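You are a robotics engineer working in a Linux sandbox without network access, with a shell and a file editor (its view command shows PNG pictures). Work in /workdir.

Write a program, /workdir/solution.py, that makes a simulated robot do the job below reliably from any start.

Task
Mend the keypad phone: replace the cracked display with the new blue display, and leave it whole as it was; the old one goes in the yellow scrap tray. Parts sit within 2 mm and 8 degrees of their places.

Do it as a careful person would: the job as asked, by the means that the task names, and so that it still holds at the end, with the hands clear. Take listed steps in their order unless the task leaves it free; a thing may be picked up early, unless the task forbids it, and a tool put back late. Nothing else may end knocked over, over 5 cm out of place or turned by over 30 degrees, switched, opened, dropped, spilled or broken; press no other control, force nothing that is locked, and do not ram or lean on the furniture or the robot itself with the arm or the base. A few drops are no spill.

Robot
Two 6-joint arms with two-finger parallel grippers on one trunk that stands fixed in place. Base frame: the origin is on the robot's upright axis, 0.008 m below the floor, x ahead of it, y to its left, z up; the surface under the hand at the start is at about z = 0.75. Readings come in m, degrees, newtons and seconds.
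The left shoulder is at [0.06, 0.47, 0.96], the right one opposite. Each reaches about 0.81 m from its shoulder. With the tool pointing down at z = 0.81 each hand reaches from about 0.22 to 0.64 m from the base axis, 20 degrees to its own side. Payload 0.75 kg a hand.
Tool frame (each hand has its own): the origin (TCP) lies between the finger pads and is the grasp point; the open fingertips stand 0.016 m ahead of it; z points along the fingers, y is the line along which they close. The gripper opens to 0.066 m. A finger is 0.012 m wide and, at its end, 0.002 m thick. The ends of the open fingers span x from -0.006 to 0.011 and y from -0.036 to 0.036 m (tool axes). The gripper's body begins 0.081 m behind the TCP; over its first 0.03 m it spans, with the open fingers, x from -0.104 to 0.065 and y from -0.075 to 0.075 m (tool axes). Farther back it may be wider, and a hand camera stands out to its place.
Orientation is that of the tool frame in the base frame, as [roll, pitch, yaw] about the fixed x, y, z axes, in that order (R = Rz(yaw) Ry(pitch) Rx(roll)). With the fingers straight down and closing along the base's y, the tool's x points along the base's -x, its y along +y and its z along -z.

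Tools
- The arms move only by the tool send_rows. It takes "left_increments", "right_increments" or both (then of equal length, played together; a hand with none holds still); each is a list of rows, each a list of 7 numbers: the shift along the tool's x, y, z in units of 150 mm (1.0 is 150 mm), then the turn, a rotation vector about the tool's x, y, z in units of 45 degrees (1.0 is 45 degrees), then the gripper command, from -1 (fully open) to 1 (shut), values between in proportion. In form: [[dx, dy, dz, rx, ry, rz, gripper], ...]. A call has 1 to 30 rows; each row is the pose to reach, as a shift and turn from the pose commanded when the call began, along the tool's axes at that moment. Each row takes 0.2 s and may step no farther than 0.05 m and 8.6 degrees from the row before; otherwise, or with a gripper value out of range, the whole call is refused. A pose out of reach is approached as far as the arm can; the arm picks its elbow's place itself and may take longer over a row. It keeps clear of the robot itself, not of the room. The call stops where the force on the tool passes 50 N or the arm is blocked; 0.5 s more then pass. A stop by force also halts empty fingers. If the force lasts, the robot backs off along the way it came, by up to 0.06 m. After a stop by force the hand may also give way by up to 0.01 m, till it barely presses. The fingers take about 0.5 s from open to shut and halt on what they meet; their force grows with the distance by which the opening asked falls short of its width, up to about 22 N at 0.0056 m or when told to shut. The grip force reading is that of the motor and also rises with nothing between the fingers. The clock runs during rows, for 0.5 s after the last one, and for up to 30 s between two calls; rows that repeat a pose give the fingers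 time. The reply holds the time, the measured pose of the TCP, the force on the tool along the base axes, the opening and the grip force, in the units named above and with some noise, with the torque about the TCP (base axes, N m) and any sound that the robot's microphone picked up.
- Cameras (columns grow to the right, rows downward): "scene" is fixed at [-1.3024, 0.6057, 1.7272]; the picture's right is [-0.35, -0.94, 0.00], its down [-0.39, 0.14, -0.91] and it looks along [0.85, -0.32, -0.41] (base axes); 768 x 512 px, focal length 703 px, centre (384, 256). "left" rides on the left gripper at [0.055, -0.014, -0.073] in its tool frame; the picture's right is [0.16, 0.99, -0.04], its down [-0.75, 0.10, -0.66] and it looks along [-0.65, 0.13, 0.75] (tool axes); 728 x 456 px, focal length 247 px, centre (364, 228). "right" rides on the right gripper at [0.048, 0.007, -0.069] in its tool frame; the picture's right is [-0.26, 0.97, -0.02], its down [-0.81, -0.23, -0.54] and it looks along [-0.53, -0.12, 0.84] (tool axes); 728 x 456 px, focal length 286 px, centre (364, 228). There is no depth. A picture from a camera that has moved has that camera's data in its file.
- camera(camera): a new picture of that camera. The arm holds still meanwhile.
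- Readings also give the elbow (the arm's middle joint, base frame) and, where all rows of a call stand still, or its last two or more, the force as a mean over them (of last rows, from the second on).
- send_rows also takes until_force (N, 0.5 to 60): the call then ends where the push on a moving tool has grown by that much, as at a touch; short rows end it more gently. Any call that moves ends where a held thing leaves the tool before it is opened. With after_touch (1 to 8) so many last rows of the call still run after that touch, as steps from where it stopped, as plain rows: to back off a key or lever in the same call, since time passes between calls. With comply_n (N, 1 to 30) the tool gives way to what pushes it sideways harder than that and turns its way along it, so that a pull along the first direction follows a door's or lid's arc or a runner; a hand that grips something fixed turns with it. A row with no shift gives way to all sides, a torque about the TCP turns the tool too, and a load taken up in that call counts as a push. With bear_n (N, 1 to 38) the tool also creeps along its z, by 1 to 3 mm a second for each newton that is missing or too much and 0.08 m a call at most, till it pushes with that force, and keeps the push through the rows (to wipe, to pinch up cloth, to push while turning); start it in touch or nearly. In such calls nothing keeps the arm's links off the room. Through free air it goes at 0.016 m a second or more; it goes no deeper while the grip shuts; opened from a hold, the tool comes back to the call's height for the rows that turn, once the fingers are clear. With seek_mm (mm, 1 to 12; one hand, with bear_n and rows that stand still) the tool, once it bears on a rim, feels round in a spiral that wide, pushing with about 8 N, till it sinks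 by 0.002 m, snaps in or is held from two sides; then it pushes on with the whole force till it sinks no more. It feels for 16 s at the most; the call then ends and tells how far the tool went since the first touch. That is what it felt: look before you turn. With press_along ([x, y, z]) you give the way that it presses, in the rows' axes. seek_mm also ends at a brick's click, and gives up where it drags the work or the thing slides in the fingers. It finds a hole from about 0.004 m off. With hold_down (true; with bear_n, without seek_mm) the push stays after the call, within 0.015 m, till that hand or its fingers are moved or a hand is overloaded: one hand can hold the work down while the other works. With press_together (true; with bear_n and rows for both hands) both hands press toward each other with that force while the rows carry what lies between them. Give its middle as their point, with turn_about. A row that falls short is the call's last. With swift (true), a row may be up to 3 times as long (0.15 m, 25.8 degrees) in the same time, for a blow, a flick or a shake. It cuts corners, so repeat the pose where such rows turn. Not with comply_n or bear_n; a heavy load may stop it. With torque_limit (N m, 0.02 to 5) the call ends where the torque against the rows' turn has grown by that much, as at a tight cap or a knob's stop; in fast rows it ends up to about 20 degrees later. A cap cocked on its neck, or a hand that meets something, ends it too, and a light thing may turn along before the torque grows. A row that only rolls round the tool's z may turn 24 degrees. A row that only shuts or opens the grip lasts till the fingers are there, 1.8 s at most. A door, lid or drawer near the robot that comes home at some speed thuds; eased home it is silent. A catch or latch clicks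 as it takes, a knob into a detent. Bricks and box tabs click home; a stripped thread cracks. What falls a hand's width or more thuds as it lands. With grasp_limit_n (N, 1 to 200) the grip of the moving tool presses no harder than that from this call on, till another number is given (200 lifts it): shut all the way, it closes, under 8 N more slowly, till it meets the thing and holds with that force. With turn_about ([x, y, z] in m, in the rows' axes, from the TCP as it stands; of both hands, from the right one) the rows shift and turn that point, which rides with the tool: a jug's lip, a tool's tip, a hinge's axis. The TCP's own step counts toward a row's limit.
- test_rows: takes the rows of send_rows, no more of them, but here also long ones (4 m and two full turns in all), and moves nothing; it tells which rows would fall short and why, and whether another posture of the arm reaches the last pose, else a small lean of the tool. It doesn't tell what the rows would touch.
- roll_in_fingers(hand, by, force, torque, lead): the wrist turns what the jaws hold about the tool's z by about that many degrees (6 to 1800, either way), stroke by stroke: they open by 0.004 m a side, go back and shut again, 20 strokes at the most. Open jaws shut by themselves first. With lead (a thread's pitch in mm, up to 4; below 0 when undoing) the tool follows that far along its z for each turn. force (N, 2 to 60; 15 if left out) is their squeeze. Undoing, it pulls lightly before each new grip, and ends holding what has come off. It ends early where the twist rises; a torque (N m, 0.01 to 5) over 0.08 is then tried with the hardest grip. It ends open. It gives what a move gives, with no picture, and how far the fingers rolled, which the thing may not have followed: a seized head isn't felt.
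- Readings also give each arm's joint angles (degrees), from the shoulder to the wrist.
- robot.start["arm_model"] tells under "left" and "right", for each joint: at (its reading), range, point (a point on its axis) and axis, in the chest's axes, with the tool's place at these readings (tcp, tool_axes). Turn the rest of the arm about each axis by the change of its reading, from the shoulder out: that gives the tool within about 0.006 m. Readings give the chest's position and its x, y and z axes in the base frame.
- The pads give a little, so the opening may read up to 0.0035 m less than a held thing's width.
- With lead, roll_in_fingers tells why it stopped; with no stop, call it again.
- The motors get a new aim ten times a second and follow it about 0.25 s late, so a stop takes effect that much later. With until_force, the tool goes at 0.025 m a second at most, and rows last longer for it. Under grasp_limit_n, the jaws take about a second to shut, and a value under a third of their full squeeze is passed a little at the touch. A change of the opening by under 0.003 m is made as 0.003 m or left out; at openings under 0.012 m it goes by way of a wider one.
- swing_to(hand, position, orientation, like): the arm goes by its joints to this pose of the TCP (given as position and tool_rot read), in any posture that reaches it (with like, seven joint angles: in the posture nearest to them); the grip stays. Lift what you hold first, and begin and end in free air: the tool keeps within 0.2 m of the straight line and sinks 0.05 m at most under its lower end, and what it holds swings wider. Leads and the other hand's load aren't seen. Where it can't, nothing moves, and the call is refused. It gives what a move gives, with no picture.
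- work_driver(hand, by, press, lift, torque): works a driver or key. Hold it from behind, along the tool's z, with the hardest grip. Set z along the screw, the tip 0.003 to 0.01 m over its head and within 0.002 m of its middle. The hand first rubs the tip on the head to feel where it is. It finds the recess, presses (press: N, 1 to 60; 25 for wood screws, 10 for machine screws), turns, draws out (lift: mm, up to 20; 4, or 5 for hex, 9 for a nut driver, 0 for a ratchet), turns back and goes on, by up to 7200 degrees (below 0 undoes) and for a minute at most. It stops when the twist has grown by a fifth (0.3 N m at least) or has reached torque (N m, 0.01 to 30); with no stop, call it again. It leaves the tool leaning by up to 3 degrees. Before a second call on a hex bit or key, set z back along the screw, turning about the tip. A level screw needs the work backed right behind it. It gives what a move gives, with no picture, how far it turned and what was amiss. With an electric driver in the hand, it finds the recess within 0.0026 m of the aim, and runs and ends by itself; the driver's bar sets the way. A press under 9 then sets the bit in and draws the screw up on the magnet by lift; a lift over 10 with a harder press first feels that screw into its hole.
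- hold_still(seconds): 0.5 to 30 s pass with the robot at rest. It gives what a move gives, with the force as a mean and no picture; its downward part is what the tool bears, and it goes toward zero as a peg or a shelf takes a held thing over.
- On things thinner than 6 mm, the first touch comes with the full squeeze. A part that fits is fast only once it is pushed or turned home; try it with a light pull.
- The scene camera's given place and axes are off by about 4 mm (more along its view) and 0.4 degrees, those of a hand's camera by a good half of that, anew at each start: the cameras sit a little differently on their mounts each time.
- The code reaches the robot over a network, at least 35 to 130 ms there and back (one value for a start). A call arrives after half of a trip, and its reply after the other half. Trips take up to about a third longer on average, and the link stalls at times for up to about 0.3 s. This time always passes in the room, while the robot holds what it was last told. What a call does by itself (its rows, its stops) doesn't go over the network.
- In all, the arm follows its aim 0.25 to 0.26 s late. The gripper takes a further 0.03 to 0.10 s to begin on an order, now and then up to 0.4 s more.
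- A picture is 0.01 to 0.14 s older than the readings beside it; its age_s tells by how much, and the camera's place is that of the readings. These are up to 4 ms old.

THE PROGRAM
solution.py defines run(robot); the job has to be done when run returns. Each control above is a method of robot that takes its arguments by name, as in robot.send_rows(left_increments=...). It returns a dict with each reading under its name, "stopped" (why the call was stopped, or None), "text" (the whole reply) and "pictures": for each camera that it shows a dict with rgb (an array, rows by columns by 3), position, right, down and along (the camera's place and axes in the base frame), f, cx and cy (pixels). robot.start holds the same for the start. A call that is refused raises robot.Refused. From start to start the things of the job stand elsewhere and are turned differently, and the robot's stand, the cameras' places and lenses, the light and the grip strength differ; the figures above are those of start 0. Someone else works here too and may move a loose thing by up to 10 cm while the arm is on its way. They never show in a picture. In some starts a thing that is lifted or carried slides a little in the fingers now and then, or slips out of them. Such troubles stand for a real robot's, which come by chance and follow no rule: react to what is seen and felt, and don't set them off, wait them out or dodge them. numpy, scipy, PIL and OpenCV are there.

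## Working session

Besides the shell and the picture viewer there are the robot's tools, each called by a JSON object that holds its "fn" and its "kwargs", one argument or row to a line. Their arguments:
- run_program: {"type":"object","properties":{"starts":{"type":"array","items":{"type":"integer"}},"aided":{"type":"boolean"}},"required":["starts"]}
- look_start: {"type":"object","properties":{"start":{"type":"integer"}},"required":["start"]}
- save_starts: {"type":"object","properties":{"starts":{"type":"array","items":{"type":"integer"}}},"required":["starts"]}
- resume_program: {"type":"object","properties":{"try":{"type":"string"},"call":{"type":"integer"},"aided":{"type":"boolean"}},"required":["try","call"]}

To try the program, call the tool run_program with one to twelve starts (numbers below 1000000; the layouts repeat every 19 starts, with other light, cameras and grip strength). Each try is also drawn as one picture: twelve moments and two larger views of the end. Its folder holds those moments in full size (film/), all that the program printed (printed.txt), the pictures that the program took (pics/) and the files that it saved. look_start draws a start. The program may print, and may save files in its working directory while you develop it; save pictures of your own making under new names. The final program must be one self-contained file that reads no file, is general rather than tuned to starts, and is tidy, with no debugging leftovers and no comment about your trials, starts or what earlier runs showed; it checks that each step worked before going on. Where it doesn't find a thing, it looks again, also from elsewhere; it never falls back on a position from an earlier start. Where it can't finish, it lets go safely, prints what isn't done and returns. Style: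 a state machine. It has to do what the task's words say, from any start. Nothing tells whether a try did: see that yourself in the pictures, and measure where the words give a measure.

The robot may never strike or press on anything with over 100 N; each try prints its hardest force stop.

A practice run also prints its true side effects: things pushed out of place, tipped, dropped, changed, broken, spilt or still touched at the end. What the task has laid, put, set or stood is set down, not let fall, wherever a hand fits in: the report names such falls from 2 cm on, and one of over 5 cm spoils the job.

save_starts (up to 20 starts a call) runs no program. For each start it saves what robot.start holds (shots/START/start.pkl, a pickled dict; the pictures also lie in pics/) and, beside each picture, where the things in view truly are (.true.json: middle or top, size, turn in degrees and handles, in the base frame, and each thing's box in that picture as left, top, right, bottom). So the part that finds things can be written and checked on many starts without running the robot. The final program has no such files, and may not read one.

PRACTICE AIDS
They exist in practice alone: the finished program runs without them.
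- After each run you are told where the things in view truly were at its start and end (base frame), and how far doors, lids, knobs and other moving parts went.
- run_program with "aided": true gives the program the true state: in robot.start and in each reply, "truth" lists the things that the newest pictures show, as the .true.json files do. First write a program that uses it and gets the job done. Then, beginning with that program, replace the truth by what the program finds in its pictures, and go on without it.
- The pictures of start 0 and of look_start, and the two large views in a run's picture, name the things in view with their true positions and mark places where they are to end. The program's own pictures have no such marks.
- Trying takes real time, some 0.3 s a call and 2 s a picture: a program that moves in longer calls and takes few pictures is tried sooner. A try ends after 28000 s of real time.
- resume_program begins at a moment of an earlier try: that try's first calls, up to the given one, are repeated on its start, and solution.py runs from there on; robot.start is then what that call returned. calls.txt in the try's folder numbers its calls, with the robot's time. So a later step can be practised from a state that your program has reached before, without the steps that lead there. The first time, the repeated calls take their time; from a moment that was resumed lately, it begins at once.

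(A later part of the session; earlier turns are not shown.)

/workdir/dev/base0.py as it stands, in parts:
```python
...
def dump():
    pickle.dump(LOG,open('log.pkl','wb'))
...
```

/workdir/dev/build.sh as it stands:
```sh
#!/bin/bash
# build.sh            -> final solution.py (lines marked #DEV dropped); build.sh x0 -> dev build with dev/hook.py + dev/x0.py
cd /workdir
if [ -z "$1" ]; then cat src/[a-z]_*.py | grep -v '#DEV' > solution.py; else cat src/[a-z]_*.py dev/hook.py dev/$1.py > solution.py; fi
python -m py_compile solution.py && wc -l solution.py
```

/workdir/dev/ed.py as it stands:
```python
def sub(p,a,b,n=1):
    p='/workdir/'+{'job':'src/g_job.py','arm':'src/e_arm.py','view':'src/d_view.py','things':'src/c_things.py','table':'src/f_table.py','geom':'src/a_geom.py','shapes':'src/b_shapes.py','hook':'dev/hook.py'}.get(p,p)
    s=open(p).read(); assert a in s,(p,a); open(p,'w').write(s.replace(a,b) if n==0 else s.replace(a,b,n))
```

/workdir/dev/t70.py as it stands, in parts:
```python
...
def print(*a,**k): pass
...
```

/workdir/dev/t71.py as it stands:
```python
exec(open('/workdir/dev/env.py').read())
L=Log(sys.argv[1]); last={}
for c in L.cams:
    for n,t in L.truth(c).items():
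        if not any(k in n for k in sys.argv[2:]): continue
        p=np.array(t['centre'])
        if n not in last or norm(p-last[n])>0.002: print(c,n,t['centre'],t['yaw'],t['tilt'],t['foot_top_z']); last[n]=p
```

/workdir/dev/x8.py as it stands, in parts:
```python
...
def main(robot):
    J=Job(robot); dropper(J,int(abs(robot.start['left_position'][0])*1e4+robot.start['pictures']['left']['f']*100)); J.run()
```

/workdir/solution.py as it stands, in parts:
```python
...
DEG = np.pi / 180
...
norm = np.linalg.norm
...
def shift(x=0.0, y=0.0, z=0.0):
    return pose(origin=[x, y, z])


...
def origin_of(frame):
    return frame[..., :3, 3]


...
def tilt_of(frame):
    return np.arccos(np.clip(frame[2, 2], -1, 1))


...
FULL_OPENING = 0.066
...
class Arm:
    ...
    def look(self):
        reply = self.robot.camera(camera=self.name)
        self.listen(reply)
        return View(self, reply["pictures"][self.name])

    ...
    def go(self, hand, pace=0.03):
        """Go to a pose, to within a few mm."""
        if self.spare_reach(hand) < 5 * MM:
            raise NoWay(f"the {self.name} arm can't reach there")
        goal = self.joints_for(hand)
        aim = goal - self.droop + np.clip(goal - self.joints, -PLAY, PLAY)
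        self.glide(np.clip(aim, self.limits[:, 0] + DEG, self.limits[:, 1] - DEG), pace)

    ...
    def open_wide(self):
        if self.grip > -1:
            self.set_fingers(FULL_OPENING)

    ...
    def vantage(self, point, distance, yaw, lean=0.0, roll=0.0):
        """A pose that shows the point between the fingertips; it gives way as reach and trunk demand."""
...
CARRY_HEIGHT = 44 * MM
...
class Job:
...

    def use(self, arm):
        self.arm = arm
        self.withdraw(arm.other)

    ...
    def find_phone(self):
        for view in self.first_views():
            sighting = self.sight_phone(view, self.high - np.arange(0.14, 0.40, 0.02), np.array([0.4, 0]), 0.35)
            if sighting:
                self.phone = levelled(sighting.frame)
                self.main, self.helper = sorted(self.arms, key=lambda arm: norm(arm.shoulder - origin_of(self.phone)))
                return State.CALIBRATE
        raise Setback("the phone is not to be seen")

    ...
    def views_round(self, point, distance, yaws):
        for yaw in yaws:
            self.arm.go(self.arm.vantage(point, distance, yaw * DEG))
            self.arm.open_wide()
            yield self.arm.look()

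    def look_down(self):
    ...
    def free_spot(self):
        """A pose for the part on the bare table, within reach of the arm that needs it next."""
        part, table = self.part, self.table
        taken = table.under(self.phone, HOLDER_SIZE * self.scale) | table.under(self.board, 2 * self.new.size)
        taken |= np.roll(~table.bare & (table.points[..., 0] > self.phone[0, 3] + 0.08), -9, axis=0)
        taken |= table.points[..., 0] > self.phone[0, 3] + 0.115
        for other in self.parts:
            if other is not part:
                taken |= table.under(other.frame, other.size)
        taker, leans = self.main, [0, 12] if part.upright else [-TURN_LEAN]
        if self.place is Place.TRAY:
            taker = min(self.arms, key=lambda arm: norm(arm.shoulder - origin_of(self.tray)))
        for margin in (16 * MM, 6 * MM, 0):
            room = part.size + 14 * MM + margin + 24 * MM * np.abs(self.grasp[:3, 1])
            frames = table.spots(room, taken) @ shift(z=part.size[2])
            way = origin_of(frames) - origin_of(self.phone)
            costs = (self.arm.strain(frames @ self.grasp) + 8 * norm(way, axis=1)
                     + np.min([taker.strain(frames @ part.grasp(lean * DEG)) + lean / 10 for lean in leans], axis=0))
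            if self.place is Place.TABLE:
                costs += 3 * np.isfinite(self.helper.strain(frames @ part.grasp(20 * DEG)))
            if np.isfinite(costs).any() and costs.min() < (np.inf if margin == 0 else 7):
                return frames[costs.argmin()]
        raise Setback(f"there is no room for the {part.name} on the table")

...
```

{"fn": "save_starts", "kwargs": {
  "starts": [200,201,202,203,204,205,206,207,208,209,210,211,212,213,214,215,216,217,218,219]
}}

```text
shots/200: start.pkl, pics/000_scene.true.json, pics/000_right.true.json, pics/000_left.true.json
shots/201: start.pkl, pics/000_scene.true.json, pics/000_right.true.json, pics/000_left.true.json
shots/202: start.pkl, pics/000_scene.true.json, pics/000_right.true.json, pics/000_left.true.json
shots/203: start.pkl, pics/000_scene.true.json, pics/000_right.true.json, pics/000_left.true.json
shots/204: start.pkl, pics/000_scene.true.json, pics/000_right.true.json, pics/000_left.true.json
shots/205: start.pkl, pics/000_scene.true.json, pics/000_right.true.json, pics/000_left.true.json
shots/206: start.pkl, pics/000_scene.true.json, pics/000_right.true.json, pics/000_left.true.json
shots/207: start.pkl, pics/000_scene.true.json, pics/000_right.true.json, pics/000_left.true.json
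shots/208: start.pkl, pics/000_scene.true.json, pics/000_right.true.json, pics/000_left.true.json
shots/209: start.pkl, pics/000_scene.true.json, pics/000_right.true.json, pics/000_left.true.json
shots/210: start.pkl, pics/000_scene.true.json, pics/000_right.true.json, pics/000_left.true.json
shots/211: start.pkl, pics/000_scene.true.json, pics/000_right.true.json, pics/000_left.true.json
shots/212: start.pkl, pics/000_scene.true.json, pics/000_right.true.json, pics/000_left.true.json
shots/213: start.pkl, pics/000_scene.true.json, pics/000_right.true.json, pics/000_left.true.json
shots/214: start.pkl, pics/000_scene.true.json, pics/000_right.true.json, pics/000_left.true.json
shots/215: start.pkl, pics/000_scene.true.json, pics/000_right.true.json, pics/000_left.true.json
shots/216: start.pkl, pics/000_scene.true.json, pics/000_right.true.json, pics/000_left.true.json
shots/217: start.pkl, pics/000_scene.true.json, pics/000_right.true.json, pics/000_left.true.json
shots/218: start.pkl, pics/000_scene.true.json, pics/000_right.true.json, pics/000_left.true.json
shots/219: start.pkl, pics/000_scene.true.json, pics/000_right.true.json, pics/000_left.true.json
```

```bash
cd /workdir && cmp solution.py final_056.py && echo same && ls shots | sort -n | tail -22 | tr '\n' ' '
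```

```text
same
57 58 200 201 202 203 204 205 206 207 208 209 210 211 212 213 214 215 216 217 218 219 ## ctx 11
```

{"fn": "save_starts", "kwargs": {
  "starts": [220,221,222,223,224,225,226,227,228,229,230,231,232,233,234,235,236,237,238,239]
}}

```text
shots/220: start.pkl, pics/000_scene.true.json, pics/000_right.true.json, pics/000_left.true.json
shots/221: start.pkl, pics/000_scene.true.json, pics/000_right.true.json, pics/000_left.true.json
shots/222: start.pkl, pics/000_scene.true.json, pics/000_right.true.json, pics/000_left.true.json
shots/223: start.pkl, pics/000_scene.true.json, pics/000_right.true.json, pics/000_left.true.json
shots/224: start.pkl, pics/000_scene.true.json, pics/000_right.true.json, pics/000_left.true.json
shots/225: start.pkl, pics/000_scene.true.json, pics/000_right.true.json, pics/000_left.true.json
shots/226: start.pkl, pics/000_scene.true.json, pics/000_right.true.json, pics/000_left.true.json
shots/227: start.pkl, pics/000_scene.true.json, pics/000_right.true.json, pics/000_left.true.json
shots/228: start.pkl, pics/000_scene.true.json, pics/000_right.true.json, pics/000_left.true.json
shots/229: start.pkl, pics/000_scene.true.json, pics/000_right.true.json, pics/000_left.true.json
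shots/230: start.pkl, pics/000_scene.true.json, pics/000_right.true.json, pics/000_left.true.json
shots/231: start.pkl, pics/000_scene.true.json, pics/000_right.true.json, pics/000_left.true.json
shots/232: start.pkl, pics/000_scene.true.json, pics/000_right.true.json, pics/000_left.true.json
shots/233: start.pkl, pics/000_scene.true.json, pics/000_right.true.json, pics/000_left.true.json
shots/234: start.pkl, pics/000_scene.true.json, pics/000_right.true.json, pics/000_left.true.json
shots/235: start.pkl, pics/000_scene.true.json, pics/000_right.true.json, pics/000_left.true.json
shots/236: start.pkl, pics/000_scene.true.json, pics/000_right.true.json, pics/000_left.true.json
shots/237: start.pkl, pics/000_scene.true.json, pics/000_right.true.json, pics/000_left.true.json
shots/238: start.pkl, pics/000_scene.true.json, pics/000_right.true.json, pics/000_left.true.json
shots/239: start.pkl, pics/000_scene.true.json, pics/000_right.true.json, pics/000_left.true.json
```

{"fn": "save_starts", "kwargs": {
  "starts": [240,241,242,243,244,245,246,247,248,249,250,251,252,253,254,255,256,257,258,259]
}}

```text
shots/240: start.pkl, pics/000_scene.true.json, pics/000_right.true.json, pics/000_left.true.json
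shots/241: start.pkl, pics/000_scene.true.json, pics/000_right.true.json, pics/000_left.true.json
shots/242: start.pkl, pics/000_scene.true.json, pics/000_right.true.json, pics/000_left.true.json
shots/243: start.pkl, pics/000_scene.true.json, pics/000_right.true.json, pics/000_left.true.json
shots/244: start.pkl, pics/000_scene.true.json, pics/000_right.true.json, pics/000_left.true.json
shots/245: start.pkl, pics/000_scene.true.json, pics/000_right.true.json, pics/000_left.true.json
shots/246: start.pkl, pics/000_scene.true.json, pics/000_right.true.json, pics/000_left.true.json
shots/247: start.pkl, pics/000_scene.true.json, pics/000_right.true.json, pics/000_left.true.json
shots/248: start.pkl, pics/000_scene.true.json, pics/000_right.true.json, pics/000_left.true.json
shots/249: start.pkl, pics/000_scene.true.json, pics/000_right.true.json, pics/000_left.true.json
shots/250: start.pkl, pics/000_scene.true.json, pics/000_right.true.json, pics/000_left.true.json
shots/251: start.pkl, pics/000_scene.true.json, pics/000_right.true.json, pics/000_left.true.json
shots/252: start.pkl, pics/000_scene.true.json, pics/000_right.true.json, pics/000_left.true.json
shots/253: start.pkl, pics/000_scene.true.json, pics/000_right.true.json, pics/000_left.true.json
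shots/254: start.pkl, pics/000_scene.true.json, pics/000_right.true.json, pics/000_left.true.json
shots/255: start.pkl, pics/000_scene.true.json, pics/000_right.true.json, pics/000_left.true.json
shots/256: start.pkl, pics/000_scene.true.json, pics/000_right.true.json, pics/000_left.true.json
shots/257: start.pkl, pics/000_scene.true.json, pics/000_right.true.json, pics/000_left.true.json
shots/258: start.pkl, pics/000_scene.true.json, pics/000_right.true.json, pics/000_left.true.json
shots/259: start.pkl, pics/000_scene.true.json, pics/000_right.true.json, pics/000_left.true.json
```

{"fn": "save_starts", "kwargs": {
  "starts": [260,261,262,263,264,265,266,267,268,269,270,271,272,273,274,275,276,277,278,279]
}}

```text
shots/260: start.pkl, pics/000_scene.true.json, pics/000_right.true.json, pics/000_left.true.json
shots/261: start.pkl, pics/000_scene.true.json, pics/000_right.true.json, pics/000_left.true.json
shots/262: start.pkl, pics/000_scene.true.json, pics/000_right.true.json, pics/000_left.true.json
shots/263: start.pkl, pics/000_scene.true.json, pics/000_right.true.json, pics/000_left.true.json
shots/264: start.pkl, pics/000_scene.true.json, pics/000_right.true.json, pics/000_left.true.json
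shots/265: start.pkl, pics/000_scene.true.json, pics/000_right.true.json, pics/000_left.true.json
shots/266: start.pkl, pics/000_scene.true.json, pics/000_right.true.json, pics/000_left.true.json
shots/267: start.pkl, pics/000_scene.true.json, pics/000_right.true.json, pics/000_left.true.json
shots/268: start.pkl, pics/000_scene.true.json, pics/000_right.true.json, pics/000_left.true.json
shots/269: start.pkl, pics/000_scene.true.json, pics/000_right.true.json, pics/000_left.true.json
shots/270: start.pkl, pics/000_scene.true.json, pics/000_right.true.json, pics/000_left.true.json
shots/271: start.pkl, pics/000_scene.true.json, pics/000_right.true.json, pics/000_left.true.json
shots/272: start.pkl, pics/000_scene.true.json, pics/000_right.true.json, pics/000_left.true.json
shots/273: start.pkl, pics/000_scene.true.json, pics/000_right.true.json, pics/000_left.true.json
shots/274: start.pkl, pics/000_scene.true.json, pics/000_right.true.json, pics/000_left.true.json
shots/275: start.pkl, pics/000_scene.true.json, pics/000_right.true.json, pics/000_left.true.json
shots/276: start.pkl, pics/000_scene.true.json, pics/000_right.true.json, pics/000_left.true.json
shots/277: start.pkl, pics/000_scene.true.json, pics/000_right.true.json, pics/000_left.true.json
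shots/278: start.pkl, pics/000_scene.true.json, pics/000_right.true.json, pics/000_left.true.json
shots/279: start.pkl, pics/000_scene.true.json, pics/000_right.true.json, pics/000_left.true.json
```

{"fn": "save_starts", "kwargs": {
  "starts": [280,281,282,283,284,285,286,287,288,289,290,291,292,293,294,295,296,297,298,299]
}}

```text
shots/280: start.pkl, pics/000_scene.true.json, pics/000_right.true.json, pics/000_left.true.json
shots/281: start.pkl, pics/000_scene.true.json, pics/000_right.true.json, pics/000_left.true.json
shots/282: start.pkl, pics/000_scene.true.json, pics/000_right.true.json, pics/000_left.true.json
shots/283: start.pkl, pics/000_scene.true.json, pics/000_right.true.json, pics/000_left.true.json
shots/284: start.pkl, pics/000_scene.true.json, pics/000_right.true.json, pics/000_left.true.json
shots/285: start.pkl, pics/000_scene.true.json, pics/000_right.true.json, pics/000_left.true.json
shots/286: start.pkl, pics/000_scene.true.json, pics/000_right.true.json, pics/000_left.true.json
shots/287: start.pkl, pics/000_scene.true.json, pics/000_right.true.json, pics/000_left.true.json
shots/288: start.pkl, pics/000_scene.true.json, pics/000_right.true.json, pics/000_left.true.json
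shots/289: start.pkl, pics/000_scene.true.json, pics/000_right.true.json, pics/000_left.true.json
shots/290: start.pkl, pics/000_scene.true.json, pics/000_right.true.json, pics/000_left.true.json
shots/291: start.pkl, pics/000_scene.true.json, pics/000_right.true.json, pics/000_left.true.json
shots/292: start.pkl, pics/000_scene.true.json, pics/000_right.true.json, pics/000_left.true.json
shots/293: start.pkl, pics/000_scene.true.json, pics/000_right.true.json, pics/000_left.true.json
shots/294: start.pkl, pics/000_scene.true.json, pics/000_right.true.json, pics/000_left.true.json
shots/295: start.pkl, pics/000_scene.true.json, pics/000_right.true.json, pics/000_left.true.json
shots/296: start.pkl, pics/000_scene.true.json, pics/000_right.true.json, pics/000_left.true.json
shots/297: start.pkl, pics/000_scene.true.json, pics/000_right.true.json, pics/000_left.true.json
shots/298: start.pkl, pics/000_scene.true.json, pics/000_right.true.json, pics/000_left.true.json
shots/299: start.pkl, pics/000_scene.true.json, pics/000_right.true.json, pics/000_left.true.json
```

```bash
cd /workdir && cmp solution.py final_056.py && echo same
cat > dev/t73.py <<'E'
# lighting statistics of the hand cameras' start pictures
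import glob, cv2, numpy as np, pickle
R={}
fs={d.split('/')[-1]:d for d in glob.glob('/workdir/shots/*')}
fs.update({d.split('start')[1]:d for d in sorted(glob.glob('/workdir/runs/*_start*')) if d.split('start')[1] not in fs})
for s,d in fs.items():
    for h in ('left','right'):
        im=cv2.imread(f'{d}/pics/000_{h}.png')
        if im is None: continue
        im=im[...,::-1].astype(np.float32); b=cv2.blur(im,(9,9)); lg=np.log(b+12); g=lg[...,1]-lg[...,0]
        m=g>np.percentile(g,85)-0.05; med=np.median(b[m],0)
        gray=im.mean(2); noise=np.median(np.abs(gray-cv2.blur(gray,(3,3)))[m])
        e1=np.hypot(*np.gradient(gray)); e2=np.hypot(*np.gradient(cv2.GaussianBlur(gray,(0,0),2))); k=e2>np.percentile(e2,99)
        R[int(s),h]=[*med,med.mean(),np.log(med[0]/med[2]),np.log(med[1]**2/med[0]/med[2])/2,noise,np.percentile(e1[k]/e2[k],90),(im.max(2)>250).mean()]
pickle.dump(R,open('/workdir/tmp/light.pkl','wb'))
K=list(R); A=np.array([R[k] for k in K]); print(len(K))
for i,n in list(enumerate('r g b bright warm green noise sharp clip'.split()))[3:]:
    o=np.argsort(A[:,i]); f=lambda j:f'{K[j][0]}{K[j][1][0]}:{A[j,i]:.2f}'
    print(n,'med %.2f'%np.median(A[:,i]),'\n  low',*map(f,o[:9]),'\n  high',*map(f,o[::-1][:12]))
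print(np.round(R[187,'left'],2),np.round(R[187,'right'],2))
E
python dev/t73.py 2>&1 | tail -30
```

```text
same
[ WARN:0@22.767] global loadsave.cpp:275 findDecoder imread_('/workdir/runs/045_start142/pics/000_left.png'): can't open/read file: check file path/integrity
[ WARN:0@22.767] global loadsave.cpp:275 findDecoder imread_('/workdir/runs/045_start142/pics/000_right.png'): can't open/read file: check file path/integrity
[ WARN:0@22.767] global loadsave.cpp:275 findDecoder imread_('/workdir/runs/051_start1000/pics/000_left.png'): can't open/read file: check file path/integrity
[ WARN:0@22.767] global loadsave.cpp:275 findDecoder imread_('/workdir/runs/051_start1000/pics/000_right.png'): can't open/read file: check file path/integrity
[ WARN:0@22.876] global loadsave.cpp:275 findDecoder imread_('/workdir/runs/052_start1002/pics/000_left.png'): can't open/read file: check file path/integrity
[ WARN:0@22.876] global loadsave.cpp:275 findDecoder imread_('/workdir/runs/052_start1002/pics/000_right.png'): can't open/read file: check file path/integrity
[ WARN:0@24.735] global loadsave.cpp:275 findDecoder imread_('/workdir/runs/054_start165/pics/000_left.png'): can't open/read file: check file path/integrity
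[ WARN:0@24.735] global loadsave.cpp:275 findDecoder imread_('/workdir/runs/054_start165/pics/000_right.png'): can't open/read file: check file path/integrity
506
bright med 116.17 
  low 234r:66.70 158r:67.92 101l:69.15 139l:70.34 158l:71.40 272r:72.28 40l:73.04 56l:75.34 233r:76.06 
  high 229l:204.76 36l:201.64 36r:195.33 281r:188.07 187r:181.29 11r:178.72 229r:178.69 251l:177.88 206r:177.54 238l:177.19 187l:176.68 134r:176.52
warm med 0.01 
  low 14l:-0.30 27r:-0.28 27l:-0.27 298l:-0.26 174r:-0.22 22l:-0.22 210r:-0.22 258r:-0.21 121l:-0.20 
  high 241l:0.36 294l:0.27 205r:0.24 117l:0.24 217l:0.23 250r:0.22 133r:0.22 1020l:0.21 1009r:0.21 175l:0.21 23r:0.20 118l:0.20
green med 0.19 
  low 22r:0.05 210r:0.06 270r:0.07 203l:0.07 180l:0.08 283l:0.08 27r:0.09 32l:0.09 178l:0.09 
  high 129r:0.35 42l:0.33 1011r:0.32 39r:0.32 230r:0.30 272l:0.30 118r:0.30 297l:0.30 224l:0.29 227r:0.29 24l:0.29 31r:0.29
noise med 0.70 
  low 56r:0.33 208l:0.33 52l:0.33 203l:0.37 15l:0.37 1009r:0.37 265r:0.37 188r:0.37 138l:0.37 
  high 229r:1.37 202l:1.30 38r:1.30 41l:1.30 1004l:1.30 124r:1.30 1020l:1.30 262l:1.30 177l:1.30 264l:1.30 35l:1.30 1012r:1.30
sharp med 3.27 
  low 57r:2.11 170r:2.11 15l:2.16 227r:2.17 179r:2.17 175l:2.23 255r:2.23 100r:2.25 187l:2.26 
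  high 1010l:5.14 254l:5.09 161r:4.96 268r:4.89 135r:4.85 1014r:4.82 246l:4.72 30l:4.67 132r:4.64 231l:4.63 292r:4.62 124r:4.58
clip med 0.00 
  low 188r:0.00 180l:0.00 255r:0.00 171r:0.00 160l:0.00 162l:0.00 204r:0.00 202r:0.00 164r:0.00 
  high 12l:0.24 8r:0.18 126l:0.15 238l:0.14 10l:0.13 35l:0.13 167r:0.13 1019l:0.12 15r:0.12 244l:0.12 229l:0.12 4l:0.12
[ 1.6481e+02  2.0005e+02  1.6519e+02  1.7668e+02 -0.0000e+00  1.9000e-01
  4.4000e-01  2.2600e+00  6.0000e-02] [1.8477e+02 1.9479e+02 1.6432e+02 1.8129e+02 1.2000e-01 1.1000e-01
 4.1000e-01 2.3700e+00 1.0000e-02]
```

```bash
cd /workdir && cd dev && python - <<'E'
from ed import sub
sub('job','''        for yaw in yaws:
            self.arm.go(self.arm.vantage(point, distance, yaw * DEG))
            self.arm.open_wide()
            yield self.arm.look()
''','''        arm = self.nearer_arm(point)
        self.use(arm)
        for yaw in yaws:
            hand = arm.vantage(point, distance, yaw * DEG)
            lowest = self.table.height + CARRY_HEIGHT + FULL_OPENING / 2 * np.sin(tilt_of(hand))
            arm.go(shift(z=max(lowest - hand[2, 3], 0)) @ hand)
            arm.open_wide()
            yield arm.look()
''')
sub('job','''    def use(self, arm):
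''','''    def nearer_arm(self, point):
        return min(self.arms, key=lambda arm: norm(arm.shoulder - point))

    def use(self, arm):
''')
sub('job','''                self.main, self.helper = sorted(self.arms, key=lambda arm: norm(arm.shoulder - origin_of(self.phone)))
''','''                self.main = self.nearer_arm(origin_of(self.phone))
                self.helper = self.main.other
''')
sub('job','''            taker = min(self.arms, key=lambda arm: norm(arm.shoulder - origin_of(self.tray)))
''','''            taker = self.nearer_arm(origin_of(self.tray))
''')
E
cd .. && diff -r src src_056 | grep -c '^[<>]'; dev/build.sh x0
```

```text
18
1742 solution.py
```

```bash
cd /workdir && grep -c nearer_arm solution.py && tail -4 solution.py && ls runs | tail -2
```

```text
4
    print('calls',len(REC.calls),'pictures',sum(c[0]=='camera' for c in REC.calls),'real s',round(time.time()-REC.t0))
    pickle.dump(dict(calls=REC.calls,fits=REC.fits,**REC.extra),open('log.pkl','wb'))
def main(robot):
    Job(robot).run()
057_start187
057_start188
```

{"fn": "run_program", "kwargs": {
  "starts": [229,187,281,251,234,298,241,210,227,22],
  "aided": true
}}

```text
start 229: the program ran to its end; ended at 767 s after 1031 calls; force stops 0; side effects: none; picture: runs/063_start229/film.png
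truly, at the start (base frame, m): new blue display middle [0.503, -0.13, 0.761], turned -80.0 degrees; white keypad middle [0.444, 0.073, 0.766], turned -89.0 degrees; keypad phone body middle [0.475, 0.073, 0.758], turned -89.0 degrees; red front cover middle [0.475, 0.073, 0.767], turned -89.0 degrees; cracked display middle [0.498, 0.074, 0.764], turned -89.0 degrees; scrap top [0.494, 0.24, 0.748], turned -91.0 degrees; yellow scrap tray middle [0.494, 0.24, 0.756], turned -91.0 degrees; spare part board middle [0.504, -0.132, 0.751], turned -88.0 degrees; blue processor board middle [0.486, 0.413, 0.76], turned -148.0 degrees; yellow screen adapter middle [0.442, 0.483, 0.762], turned -148.0 degrees; green radio board middle [0.551, 0.454, 0.76], turned -148.0 degrees; fixture parts board middle [0.475, 0.504, 0.751], turned -148.0 degrees; brass thumb nut middle [0.4, 0.55, 0.759], turned -148.0 degrees; red power adapter middle [0.507, 0.524, 0.762], turned -148.0 degrees
truly, at the end (base frame, m): new blue display middle [0.498, 0.074, 0.764], turned -89.0 degrees; white keypad middle [0.444, 0.073, 0.766], turned -89.0 degrees; keypad phone body middle [0.475, 0.073, 0.758], turned -89.0 degrees; steel display clamp middle [0.5, 0.074, 0.766], turned -89.0 degrees; red front cover middle [0.475, 0.073, 0.767], turned -89.0 degrees; cracked display middle [0.494, 0.241, 0.751], turned -93.0 degrees; scrap top [0.494, 0.24, 0.748], turned -91.0 degrees; yellow screen adapter middle [0.442, 0.483, 0.762], turned -148.0 degrees; blue processor board middle [0.486, 0.413, 0.76], turned -148.0 degrees; brass thumb nut middle [0.4, 0.55, 0.759], turned -148.0 degrees; fixture parts board middle [0.475, 0.504, 0.751], turned -148.0 degrees; yellow scrap tray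 middle [0.494, 0.24, 0.756], turned -91.0 degrees; red power adapter middle [0.507, 0.524, 0.762], turned -148.0 degrees; green radio board middle [0.551, 0.454, 0.76], turned -148.0 degrees; brass thumb nut middle [0.465, 0.59, 0.759], turned -148.0 degrees; spare part board middle [0.504, -0.132, 0.751], turned -88.0 degrees
calls 1032 pictures 60 real s 826

start 187: the program ran to its end; ended at 892 s after 1213 calls; force stops 0; side effects: none; picture: runs/063_start187/film.png
truly, at the start (base frame, m): new blue display middle [0.477, -0.081, 0.674], turned 42.0 degrees; white keypad middle [0.406, 0.079, 0.679], turned -90.0 degrees; keypad phone body middle [0.435, 0.079, 0.673], turned -90.0 degrees; steel display clamp middle [0.46, 0.079, 0.679], turned -90.0 degrees; red front cover middle [0.435, 0.079, 0.68], turned -90.0 degrees; cracked display middle [0.457, 0.079, 0.678], turned -90.0 degrees; scrap top [0.458, 0.22, 0.664], turned -97.0 degrees; yellow scrap tray middle [0.458, 0.22, 0.67], turned -97.0 degrees; brass thumb nut middle [0.394, 0.399, 0.675], turned -80.0 degrees; yellow screen adapter middle [0.471, 0.413, 0.677], turned -80.0 degrees; brass thumb nut middle [0.381, 0.471, 0.675], turned -80.0 degrees; fixture parts board middle [0.464, 0.45, 0.666], turned -80.0 degrees; blue processor board middle [0.551, 0.428, 0.675], turned -80.0 degrees; red power adapter middle [0.457, 0.485, 0.677], turned -80.0 degrees; spare part board middle [0.482, -0.08, 0.666], turned -122.0 degrees; leaflet middle [0.714, 0.193, 0.793], turned -92.0 degrees
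truly, at the end (base frame, m): new blue display middle [0.457, 0.079, 0.678], turned -89.0 degrees; white keypad middle [0.406, 0.079, 0.679], turned -89.0 degrees; keypad phone body middle [0.435, 0.079, 0.673], turned -90.0 degrees; steel display clamp middle [0.46, 0.079, 0.679], turned -89.0 degrees; red front cover middle [0.435, 0.079, 0.68], turned -90.0 degrees; cracked display middle [0.457, 0.222, 0.666], turned -100.0 degrees; scrap top [0.458, 0.22, 0.664], turned -97.0 degrees; brass thumb nut middle [0.394, 0.399, 0.675], turned -80.0 degrees; brass thumb nut middle [0.381, 0.471, 0.675], turned -80.0 degrees; yellow screen adapter middle [0.471, 0.413, 0.677], turned -80.0 degrees; red power adapter middle [0.457, 0.485, 0.677], turned -80.0 degrees; fixture parts board middle [0.464, 0.45, 0.666], turned -80.0 degrees; yellow scrap tray middle [0.458, 0.22, 0.67], turned -97.0 degrees; blue processor board middle [0.551, 0.428, 0.675], turned -80.0 degrees; green radio board middle [0.538, 0.5, 0.675], turned -80.0 degrees; board test fixture middle [0.458, 0.636, 0.686], turned -90.0 degrees
Setback: the new display is not where it was
calls 1214 pictures 66 real s 917

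start 281: the program ran to its end; ended at 1156 s after 1373 calls; force stops 0; side effects: none; picture: runs/063_start281/film.png
truly, at the start (base frame, m): new blue display middle [0.492, 0.034, 0.768], turned -89.0 degrees; white keypad middle [0.428, -0.127, 0.775], turned -95.0 degrees; keypad phone body middle [0.461, -0.13, 0.767], turned -95.0 degrees; steel display clamp middle [0.488, -0.133, 0.775], turned -95.0 degrees; red front cover middle [0.461, -0.13, 0.776], turned -95.0 degrees; cracked display middle [0.485, -0.132, 0.773], turned -95.0 degrees; scrap top [0.489, -0.248, 0.756], turned 179.0 degrees; yellow scrap tray middle [0.489, -0.248, 0.763], turned 179.0 degrees; spare part board middle [0.496, 0.032, 0.759], turned -69.0 degrees; brass thumb nut middle [0.443, 0.284, 0.768], turned -93.0 degrees; yellow screen adapter middle [0.526, 0.28, 0.77], turned -93.0 degrees
truly, at the end (base frame, m): new blue display middle [0.485, -0.132, 0.773], turned -96.0 degrees; gold mesh receiver middle [0.518, -0.16, 0.775], turned 148.0 degrees; white keypad middle [0.325, -0.144, 0.757], turned -91.0 degrees; keypad phone body middle [0.461, -0.13, 0.767], turned -95.0 degrees; steel display clamp middle [0.488, -0.133, 0.775], turned -96.0 degrees; red front cover middle [0.339, -0.235, 0.756], turned -90.0 degrees; cracked display middle [0.49, -0.248, 0.759], turned -163.0 degrees; scrap top [0.489, -0.248, 0.756], turned 179.0 degrees; brass thumb nut middle [0.443, 0.284, 0.768], turned -93.0 degrees; yellow screen adapter middle [0.526, 0.28, 0.77], turned -93.0 degrees; yellow scrap tray middle [0.489, -0.248, 0.763], turned 179.0 degrees; fixture parts board middle [0.528, 0.321, 0.759], turned -93.0 degrees; green radio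 board middle [0.617, 0.356, 0.768], turned -93.0 degrees; blue processor board middle [0.613, 0.276, 0.768], turned -93.0 degrees
Setback: the new display is not where it was
Setback: the receiver is not in its seat
Setback: the fingers don't get down beside the receiver
Setback: the receiver is not to be seen
Setback: the receiver is not to be seen
Setback: the receiver is not to be seen
Setback: the fingers don't get down beside the receiver
Setback: the fingers didn't get hold of the receiver
Setback: the fingers don't get down beside the receiver
Setback: the receiver is not to be seen
Not done: receiver in the phone; keypad in the phone; front cover in the phone
calls 1374 pictures 165 real s 1118

start 251: the program ran to its end; ended at 946 s after 1286 calls; force stops 0; side effects: none; picture: runs/063_start251/film.png
truly, at the start (base frame, m): new blue display middle [0.508, 0.267, 0.766], turned -78.0 degrees; white keypad middle [0.441, 0.093, 0.773], turned -87.0 degrees; keypad phone body middle [0.47, 0.094, 0.765], turned -87.0 degrees; red front cover middle [0.47, 0.094, 0.774], turned -87.0 degrees; cracked display middle [0.493, 0.096, 0.771], turned -87.0 degrees; scrap top [0.439, -0.102, 0.755], turned -63.0 degrees; yellow scrap tray middle [0.439, -0.102, 0.762], turned -63.0 degrees; spare part board middle [0.51, 0.268, 0.757], turned -60.0 degrees; brass thumb nut middle [0.373, 0.477, 0.766], turned -88.0 degrees; yellow screen adapter middle [0.454, 0.48, 0.768], turned -88.0 degrees
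truly, at the end (base frame, m): new blue display middle [0.493, 0.095, 0.771], turned -87.0 degrees; white keypad middle [0.441, 0.093, 0.773], turned -87.0 degrees; keypad phone body middle [0.47, 0.094, 0.765], turned -87.0 degrees; steel display clamp middle [0.495, 0.096, 0.773], turned -88.0 degrees; red front cover middle [0.47, 0.094, 0.774], turned -87.0 degrees; cracked display middle [0.438, -0.102, 0.757], turned -77.0 degrees; scrap top [0.439, -0.102, 0.755], turned -63.0 degrees; yellow screen adapter middle [0.454, 0.48, 0.768], turned -88.0 degrees; brass thumb nut middle [0.371, 0.548, 0.766], turned -88.0 degrees; spare part board middle [0.51, 0.268, 0.757], turned -60.0 degrees; fixture parts board middle [0.452, 0.516, 0.757], turned -88.0 degrees; red power adapter middle [0.451, 0.551, 0.768], turned -88.0 degrees; blue processor board middle [0.538, 0.482, 0.766], turned -88.0 degrees; yellow scrap tray middle [0.439, -0.102, 0.762], turned -63.0 degrees; green radio board middle [0.536, 0.554, 0.766], turned -88.0 degrees
calls 1287 pictures 64 real s 1000

start 234: the program ran to its end; ended at 772 s after 1015 calls; force stops 0; side effects: none; picture: runs/063_start234/film.png
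truly, at the start (base frame, m): new blue display middle [0.333, -0.042, 0.676], turned -117.0 degrees; white keypad middle [0.334, 0.093, 0.682], turned -88.0 degrees; keypad phone body middle [0.362, 0.094, 0.674], turned -88.0 degrees; red front cover middle [0.362, 0.094, 0.683], turned -88.0 degrees; cracked display middle [0.383, 0.095, 0.68], turned -88.0 degrees; leaflet middle [0.544, -0.025, 0.786], turned -88.0 degrees; spare part board middle [0.339, -0.043, 0.667], turned -102.0 degrees; blue processor board middle [0.385, 0.481, 0.675], turned -88.0 degrees; yellow screen adapter middle [0.314, 0.479, 0.676], turned -88.0 degrees; yellow scrap tray middle [0.366, 0.276, 0.672], turned -85.0 degrees; green radio board middle [0.383, 0.553, 0.675], turned -88.0 degrees; fixture parts board middle [0.312, 0.515, 0.667], turned -88.0 degrees; brass thumb nut middle [0.246, 0.477, 0.675], turned -88.0 degrees; red power adapter middle [0.311, 0.55, 0.676], turned -88.0 degrees; brass thumb nut middle [0.243, 0.548, 0.675], turned -88.0 degrees; board test fixture middle [0.334, 0.686, 0.685], turned -68.0 degrees
truly, at the end (base frame, m): new blue display middle [0.383, 0.095, 0.68], turned -88.0 degrees; white keypad middle [0.335, 0.093, 0.682], turned -88.0 degrees; keypad phone body middle [0.362, 0.094, 0.674], turned -88.0 degrees; steel display clamp middle [0.385, 0.095, 0.681], turned -87.0 degrees; red front cover middle [0.362, 0.094, 0.683], turned -88.0 degrees; cracked display middle [0.365, 0.274, 0.667], turned -80.0 degrees; scrap top [0.366, 0.276, 0.665], turned -85.0 degrees; yellow scrap tray middle [0.366, 0.276, 0.672], turned -85.0 degrees; yellow screen adapter middle [0.314, 0.479, 0.676], turned -88.0 degrees; brass thumb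 nut middle [0.246, 0.477, 0.675], turned -88.0 degrees; blue processor board middle [0.385, 0.481, 0.675], turned -88.0 degrees; fixture parts board middle [0.312, 0.515, 0.667], turned -88.0 degrees; red power adapter middle [0.311, 0.55, 0.676], turned -88.0 degrees; brass thumb nut middle [0.243, 0.548, 0.675], turned -88.0 degrees; green radio board middle [0.383, 0.553, 0.675], turned -88.0 degrees; spare part board middle [0.339, -0.043, 0.667], turned -102.0 degrees
calls 1016 pictures 57 real s 820

start 298: the program ran to its end; ended at 1149 s after 1578 calls; force stops 0; side effects: none; picture: runs/063_start298/film.png
truly, at the start (base frame, m): new blue display middle [0.525, 0.066, 0.751], turned -162.0 degrees; white keypad middle [0.466, -0.107, 0.759], turned -95.0 degrees; keypad phone body middle [0.496, -0.11, 0.75], turned -95.0 degrees; red front cover middle [0.496, -0.11, 0.76], turned -95.0 degrees; cracked display middle [0.518, -0.111, 0.756], turned -95.0 degrees; scrap top [0.457, -0.333, 0.738], turned 27.0 degrees; yellow scrap tray middle [0.457, -0.333, 0.746], turned 27.0 degrees; spare part board middle [0.524, 0.071, 0.741], turned 174.0 degrees; brass thumb nut middle [0.401, 0.374, 0.749], turned -97.0 degrees; yellow screen adapter middle [0.475, 0.365, 0.751], turned -97.0 degrees; blue processor board middle [0.553, 0.355, 0.749], turned -97.0 degrees; fixture parts board middle [0.48, 0.405, 0.741], turned -97.0 degrees; leaflet middle [0.731, -0.141, 0.874], turned -83.0 degrees; brass thumb nut middle [0.411, 0.452, 0.749], turned -97.0 degrees
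truly, at the end (base frame, m): new blue display middle [0.518, -0.111, 0.756], turned -94.0 degrees; gold mesh receiver middle [0.547, -0.113, 0.759], turned -94.0 degrees; white keypad middle [0.466, -0.107, 0.759], turned -94.0 degrees; keypad phone body middle [0.496, -0.11, 0.75], turned -95.0 degrees; steel display clamp middle [0.521, -0.111, 0.758], turned -94.0 degrees; red front cover middle [0.496, -0.11, 0.76], turned -94.0 degrees; cracked display middle [0.458, -0.331, 0.741], turned -140.0 degrees; scrap top [0.457, -0.332, 0.738], turned 27.0 degrees; brass thumb nut middle [0.401, 0.374, 0.749], turned -97.0 degrees; brass thumb nut middle [0.411, 0.452, 0.749], turned -97.0 degrees; yellow scrap tray middle [0.457, -0.332, 0.746], turned 27.0 degrees; yellow screen adapter middle [0.475, 0.365, 0.751], turned -97.0 degrees; fixture parts board middle [0.48, 0.405, 0.741], turned -97.0 degrees; red power adapter middle [0.485, 0.443, 0.751], turned -97.0 degrees; blue processor board middle [0.553, 0.355, 0.749], turned -97.0 degrees; green radio board middle [0.563, 0.433, 0.749], turned -97.0 degrees
Setback: the right arm was stopped: stopped in row 6 (right hand): the held thing left the tool; the commanded pose is now the measured one
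Setback: the right arm was stopped: stopped in row 4 (right hand): the held thing left the tool; the commanded pose is now the measured one
Setback: the display clamp doesn't click home
calls 1579 pictures 73 real s 1123

start 241: the program ran to its end; ended at 862 s after 1099 calls; force stops 0; side effects: none; picture: runs/063_start241/film.png
truly, at the start (base frame, m): new blue display middle [0.525, 0.066, 0.751], turned -162.0 degrees; white keypad middle [0.466, -0.107, 0.759], turned -95.0 degrees; keypad phone body middle [0.496, -0.11, 0.75], turned -95.0 degrees; steel display clamp middle [0.521, -0.112, 0.758], turned -95.0 degrees; red front cover middle [0.496, -0.11, 0.76], turned -95.0 degrees; cracked display middle [0.518, -0.111, 0.756], turned -95.0 degrees; scrap top [0.457, -0.333, 0.738], turned 27.0 degrees; yellow scrap tray middle [0.457, -0.333, 0.746], turned 27.0 degrees; spare part board middle [0.524, 0.071, 0.741], turned 174.0 degrees; brass thumb nut middle [0.401, 0.374, 0.749], turned -97.0 degrees; leaflet middle [0.731, -0.141, 0.874], turned -83.0 degrees; yellow screen adapter middle [0.475, 0.365, 0.751], turned -97.0 degrees; fixture parts board middle [0.48, 0.405, 0.741], turned -97.0 degrees
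truly, at the end (base frame, m): new blue display middle [0.518, -0.111, 0.756], turned -95.0 degrees; gold mesh receiver middle [0.547, -0.114, 0.759], turned -95.0 degrees; white keypad middle [0.467, -0.107, 0.759], turned -95.0 degrees; keypad phone body middle [0.496, -0.11, 0.75], turned -95.0 degrees; steel display clamp middle [0.521, -0.112, 0.758], turned -95.0 degrees; red front cover middle [0.496, -0.11, 0.76], turned -95.0 degrees; cracked display middle [0.457, -0.331, 0.741], turned -138.0 degrees; scrap top [0.457, -0.333, 0.738], turned 27.0 degrees; brass thumb nut middle [0.411, 0.452, 0.749], turned -97.0 degrees; yellow scrap tray middle [0.457, -0.333, 0.746], turned 27.0 degrees; red power adapter middle [0.485, 0.442, 0.751], turned -97.0 degrees; fixture parts board middle [0.48, 0.405, 0.741], turned -97.0 degrees; green radio board middle [0.563, 0.433, 0.749], turned -97.0 degrees; spare part board middle [0.524, 0.071, 0.741], turned 174.0 degrees
calls 1100 pictures 59 real s 876

start 210: the program ran to its end; ended at 838 s after 1118 calls; force stops 0; side effects: none; picture: runs/063_start210/film.png
truly, at the start (base frame, m): new blue display middle [0.503, -0.13, 0.761], turned -80.0 degrees; white keypad middle [0.444, 0.073, 0.766], turned -89.0 degrees; keypad phone body middle [0.475, 0.073, 0.758], turned -89.0 degrees; steel display clamp middle [0.5, 0.074, 0.766], turned -89.0 degrees; red front cover middle [0.475, 0.073, 0.767], turned -89.0 degrees; cracked display middle [0.498, 0.074, 0.764], turned -89.0 degrees; scrap top [0.494, 0.24, 0.748], turned -91.0 degrees; spare part board middle [0.504, -0.132, 0.751], turned -88.0 degrees; yellow scrap tray middle [0.494, 0.24, 0.756], turned -91.0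 degrees; blue processor board middle [0.486, 0.413, 0.76], turned -148.0 degrees; yellow screen adapter middle [0.442, 0.483, 0.762], turned -148.0 degrees
truly, at the end (base frame, m): new blue display middle [0.498, 0.073, 0.764], turned -89.0 degrees; white keypad middle [0.444, 0.073, 0.766], turned -89.0 degrees; keypad phone body middle [0.475, 0.073, 0.758], turned -89.0 degrees; steel display clamp middle [0.5, 0.074, 0.766], turned -89.0 degrees; red front cover middle [0.475, 0.073, 0.767], turned -90.0 degrees; cracked display middle [0.497, 0.239, 0.751], turned -92.0 degrees; scrap top [0.494, 0.24, 0.748], turned -91.0 degrees; yellow screen adapter middle [0.442, 0.483, 0.762], turned -148.0 degrees; blue processor board middle [0.486, 0.413, 0.76], turned -148.0 degrees; yellow scrap tray middle [0.494, 0.24, 0.756], turned -91.0 degrees; fixture parts board middle [0.475, 0.504, 0.751], turned -148.0 degrees; green radio board middle [0.551, 0.454, 0.76], turned -148.0 degrees; brass thumb nut middle [0.465, 0.59, 0.759], turned -148.0 degrees; spare part board middle [0.504, -0.132, 0.751], turned -88.0 degrees
calls 1119 pictures 62 real s 868

start 227: the program ran to its end; ended at 852 s after 1213 calls; force stops 0; side effects: none; picture: runs/063_start227/film.png
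truly, at the start (base frame, m): new blue display middle [0.379, -0.256, 0.756], turned 103.0 degrees; white keypad middle [0.36, -0.094, 0.764], turned -96.0 degrees; keypad phone body middle [0.391, -0.098, 0.756], turned -96.0 degrees; steel display clamp middle [0.416, -0.1, 0.763], turned -96.0 degrees; red front cover middle [0.391, -0.098, 0.765], turned -96.0 degrees; cracked display middle [0.414, -0.1, 0.762], turned -96.0 degrees; scrap top [0.436, 0.096, 0.745], turned -100.0 degrees; spare part board middle [0.376, -0.256, 0.746], turned -103.0 degrees; yellow scrap tray middle [0.436, 0.096, 0.752], turned -100.0 degrees; leaflet middle [0.668, -0.09, 0.882], turned -88.0 degrees
truly, at the end (base frame, m): new blue display middle [0.414, -0.1, 0.762], turned -96.0 degrees; white keypad middle [0.36, -0.095, 0.764], turned -96.0 degrees; keypad phone body middle [0.391, -0.098, 0.756], turned -96.0 degrees; steel display clamp middle [0.416, -0.1, 0.763], turned -96.0 degrees; red front cover middle [0.391, -0.098, 0.765], turned -96.0 degrees; cracked display middle [0.436, 0.096, 0.747], turned -99.0 degrees; scrap top [0.436, 0.096, 0.745], turned -100.0 degrees; brass thumb nut middle [0.344, 0.331, 0.755], turned -89.0 degrees; brass thumb nut middle [0.343, 0.402, 0.755], turned -89.0 degrees; yellow screen adapter middle [0.428, 0.333, 0.757], turned -89.0 degrees; red power adapter middle [0.427, 0.404, 0.757], turned -89.0 degrees; spare part board middle [0.376, -0.256, 0.746], turned -103.0 degrees; fixture parts board middle [0.428, 0.369, 0.747], turned -89.0 degrees; green radio board middle [0.515, 0.406, 0.757], turned -89.0 degrees; board test fixture middle [0.451, 0.561, 0.766], turned -99.0 degrees; yellow scrap tray middle [0.436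, 0.096, 0.752], turned -100.0 degrees
Setback: the right arm was stopped: stopped in row 4 (right hand): the held thing left the tool; the commanded pose is now the measured one
calls 1214 pictures 63 real s 891

start 22: the program ran to its end; ended at 966 s after 1352 calls; force stops 1, the hardest at 50 N; side effects: none; picture: runs/063_start22/film.png
truly, at the start (base frame, m): new blue display middle [0.397, -0.268, 0.699], turned -62.0 degrees; white keypad middle [0.409, -0.084, 0.705], turned -96.0 degrees; keypad phone body middle [0.437, -0.087, 0.698], turned -96.0 degrees; steel display clamp middle [0.46, -0.09, 0.704], turned -96.0 degrees; red front cover middle [0.437, -0.087, 0.705], turned -96.0 degrees; cracked display middle [0.457, -0.09, 0.703], turned -96.0 degrees; scrap top [0.494, 0.075, 0.689], turned -98.0 degrees; spare part board middle [0.397, -0.265, 0.691], turned -85.0 degrees; yellow scrap tray middle [0.494, 0.075, 0.695], turned -98.0 degrees; brass thumb nut middle [0.379, 0.289, 0.698], turned -103.0 degrees; yellow screen adapter middle [0.446, 0.274, 0.7], turned -103.0 degrees; blue processor board middle [0.518, 0.258, 0.698], turned -103.0 degrees; fixture parts board middle [0.454, 0.307, 0.691], turned -103.0 degrees; brass thumb nut middle [0.393, 0.355, 0.698], turned -103.0 degrees; red power adapter middle [0.461, 0.34, 0.7], turned -103.0 degrees; leaflet middle [0.687, -0.082, 0.802], turned -99.0 degrees
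truly, at the end (base frame, m): new blue display middle [0.458, -0.089, 0.703], turned -96.0 degrees; white keypad middle [0.409, -0.084, 0.705], turned -96.0 degrees; keypad phone body middle [0.437, -0.087, 0.698], turned -96.0 degrees; steel display clamp middle [0.46, -0.09, 0.704], turned -95.0 degrees; red front cover middle [0.437, -0.087, 0.705], turned -96.0 degrees; cracked display middle [0.495, 0.074, 0.691], turned -100.0 degrees; scrap top [0.494, 0.075, 0.689], turned -98.0 degrees; brass thumb nut middle [0.393, 0.355, 0.698], turned -103.0 degrees; brass thumb nut middle [0.379, 0.289, 0.698], turned -103.0 degrees; red power adapter middle [0.461, 0.34, 0.7], turned -103.0 degrees; spare part board middle [0.397, -0.265, 0.691], turned -85.0 degrees; yellow screen adapter middle [0.446, 0.274, 0.7], turned -103.0 degrees; fixture parts board middle [0.454, 0.307, 0.691], turned -103.0 degrees; green radio board middle [0.532, 0.324, 0.698], turned -103.0 degrees; blue processor board middle [0.518, 0.258, 0.698], turned -103.0 degrees; board test fixture middle [0.522, 0.456, 0.708], turned -96.0 degrees
Setback: the right arm was stopped: stopped in row 1 (right hand): the force on the tool passed its limit at 50 N (the readings are from after the stop); the commanded pose is now the measured one
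calls 1353 pictures 64 real s 996
```

```bash
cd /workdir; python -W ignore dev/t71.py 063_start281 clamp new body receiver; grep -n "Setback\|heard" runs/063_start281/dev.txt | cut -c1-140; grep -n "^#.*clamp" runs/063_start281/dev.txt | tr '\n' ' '
```

```text
1 new blue display [0.492, 0.034, 0.768] -89.0 0 [0.765, 0.771]
1 keypad phone body [0.461, -0.13, 0.767] -95.0 0 [0.762, 0.772]
1 steel display clamp [0.488, -0.133, 0.775] -95.0 0 [0.772, 0.777]
228 gold mesh receiver [0.516, -0.135, 0.776] -95.0 0 [0.773, 0.779]
470 steel display clamp [0.489, -0.131, 0.782] -95.0 0 [0.779, 0.785]
470 gold mesh receiver [0.518, -0.134, 0.783] -95.0 0 [0.781, 0.786]
475 steel display clamp [0.288, -0.072, 0.797] -91.0 0 [0.794, 0.8]
475 gold mesh receiver [0.317, -0.073, 0.798] -91.0 0 [0.795, 0.801]
628 new blue display [0.338, -0.007, 0.797] -105.0 1 [0.794, 0.8]
628 steel display clamp [0.29, -0.071, 0.755] -90.0 0 [0.752, 0.757]
628 gold mesh receiver [0.319, -0.071, 0.756] -90.0 0 [0.753, 0.759]
669 new blue display [0.263, 0.001, 0.755] -105.0 0 [0.752, 0.758]
741 new blue display [0.486, -0.132, 0.785] -95.0 0 [0.782, 0.788]
766 new blue display [0.485, -0.132, 0.773] -95.0 0 [0.77, 0.776]
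813 steel display clamp [0.488, -0.132, 0.787] -94.0 0 [0.784, 0.79]
813 gold mesh receiver [0.517, -0.135, 0.789] -94.0 0 [0.786, 0.791]
870 steel display clamp [0.488, -0.133, 0.776] -96.0 0 [0.773, 0.779]
870 gold mesh receiver [0.52, -0.157, 0.775] 162.0 180 [0.772, 0.778]
1264 gold mesh receiver [0.518, -0.16, 0.775] 148.0 180 [0.772, 0.778]
63:      #185 heard pop stopped None [[0.0, 0.6, 2.5]]
183:      #427 heard pop stopped None [[-2.0, -2.4, 1.3]]
302:Setback: the new display is not where it was
429:      #904 heard snap stopped None [[2.4, 1.5, 23.0]]
445:Setback: the receiver is not in its seat
480:Setback: the fingers don't get down beside the receiver
503:Setback: the receiver is not to be seen
526:Setback: the receiver is not to be seen
549:Setback: the receiver is not to be seen
584:Setback: the fingers don't get down beside the receiver
628:Setback: the fingers didn't get hold of the receiver
666:Setback: the fingers don't get down beside the receiver
689:Setback: the receiver is not to be seen
139:#338 PLAN display clamp 141:#338 REACH display clamp 152:#362 BRACE display clamp 180:#423 GRIP display clamp 182:#425 PULL display clamp 203:#470 LIFT display clamp 204:#470 PARK display clamp 217:#501 NEXT display clamp 357:#766 PLAN display clamp 359:#766 REACH display clamp 369:#792 GRIP display clamp 371:#794 LIFT display clamp 376:#802 INSERT display clamp 408:#867 CHECK display clamp 413:#870 PRESS display clamp 440:#924 NEXT display clamp 
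```

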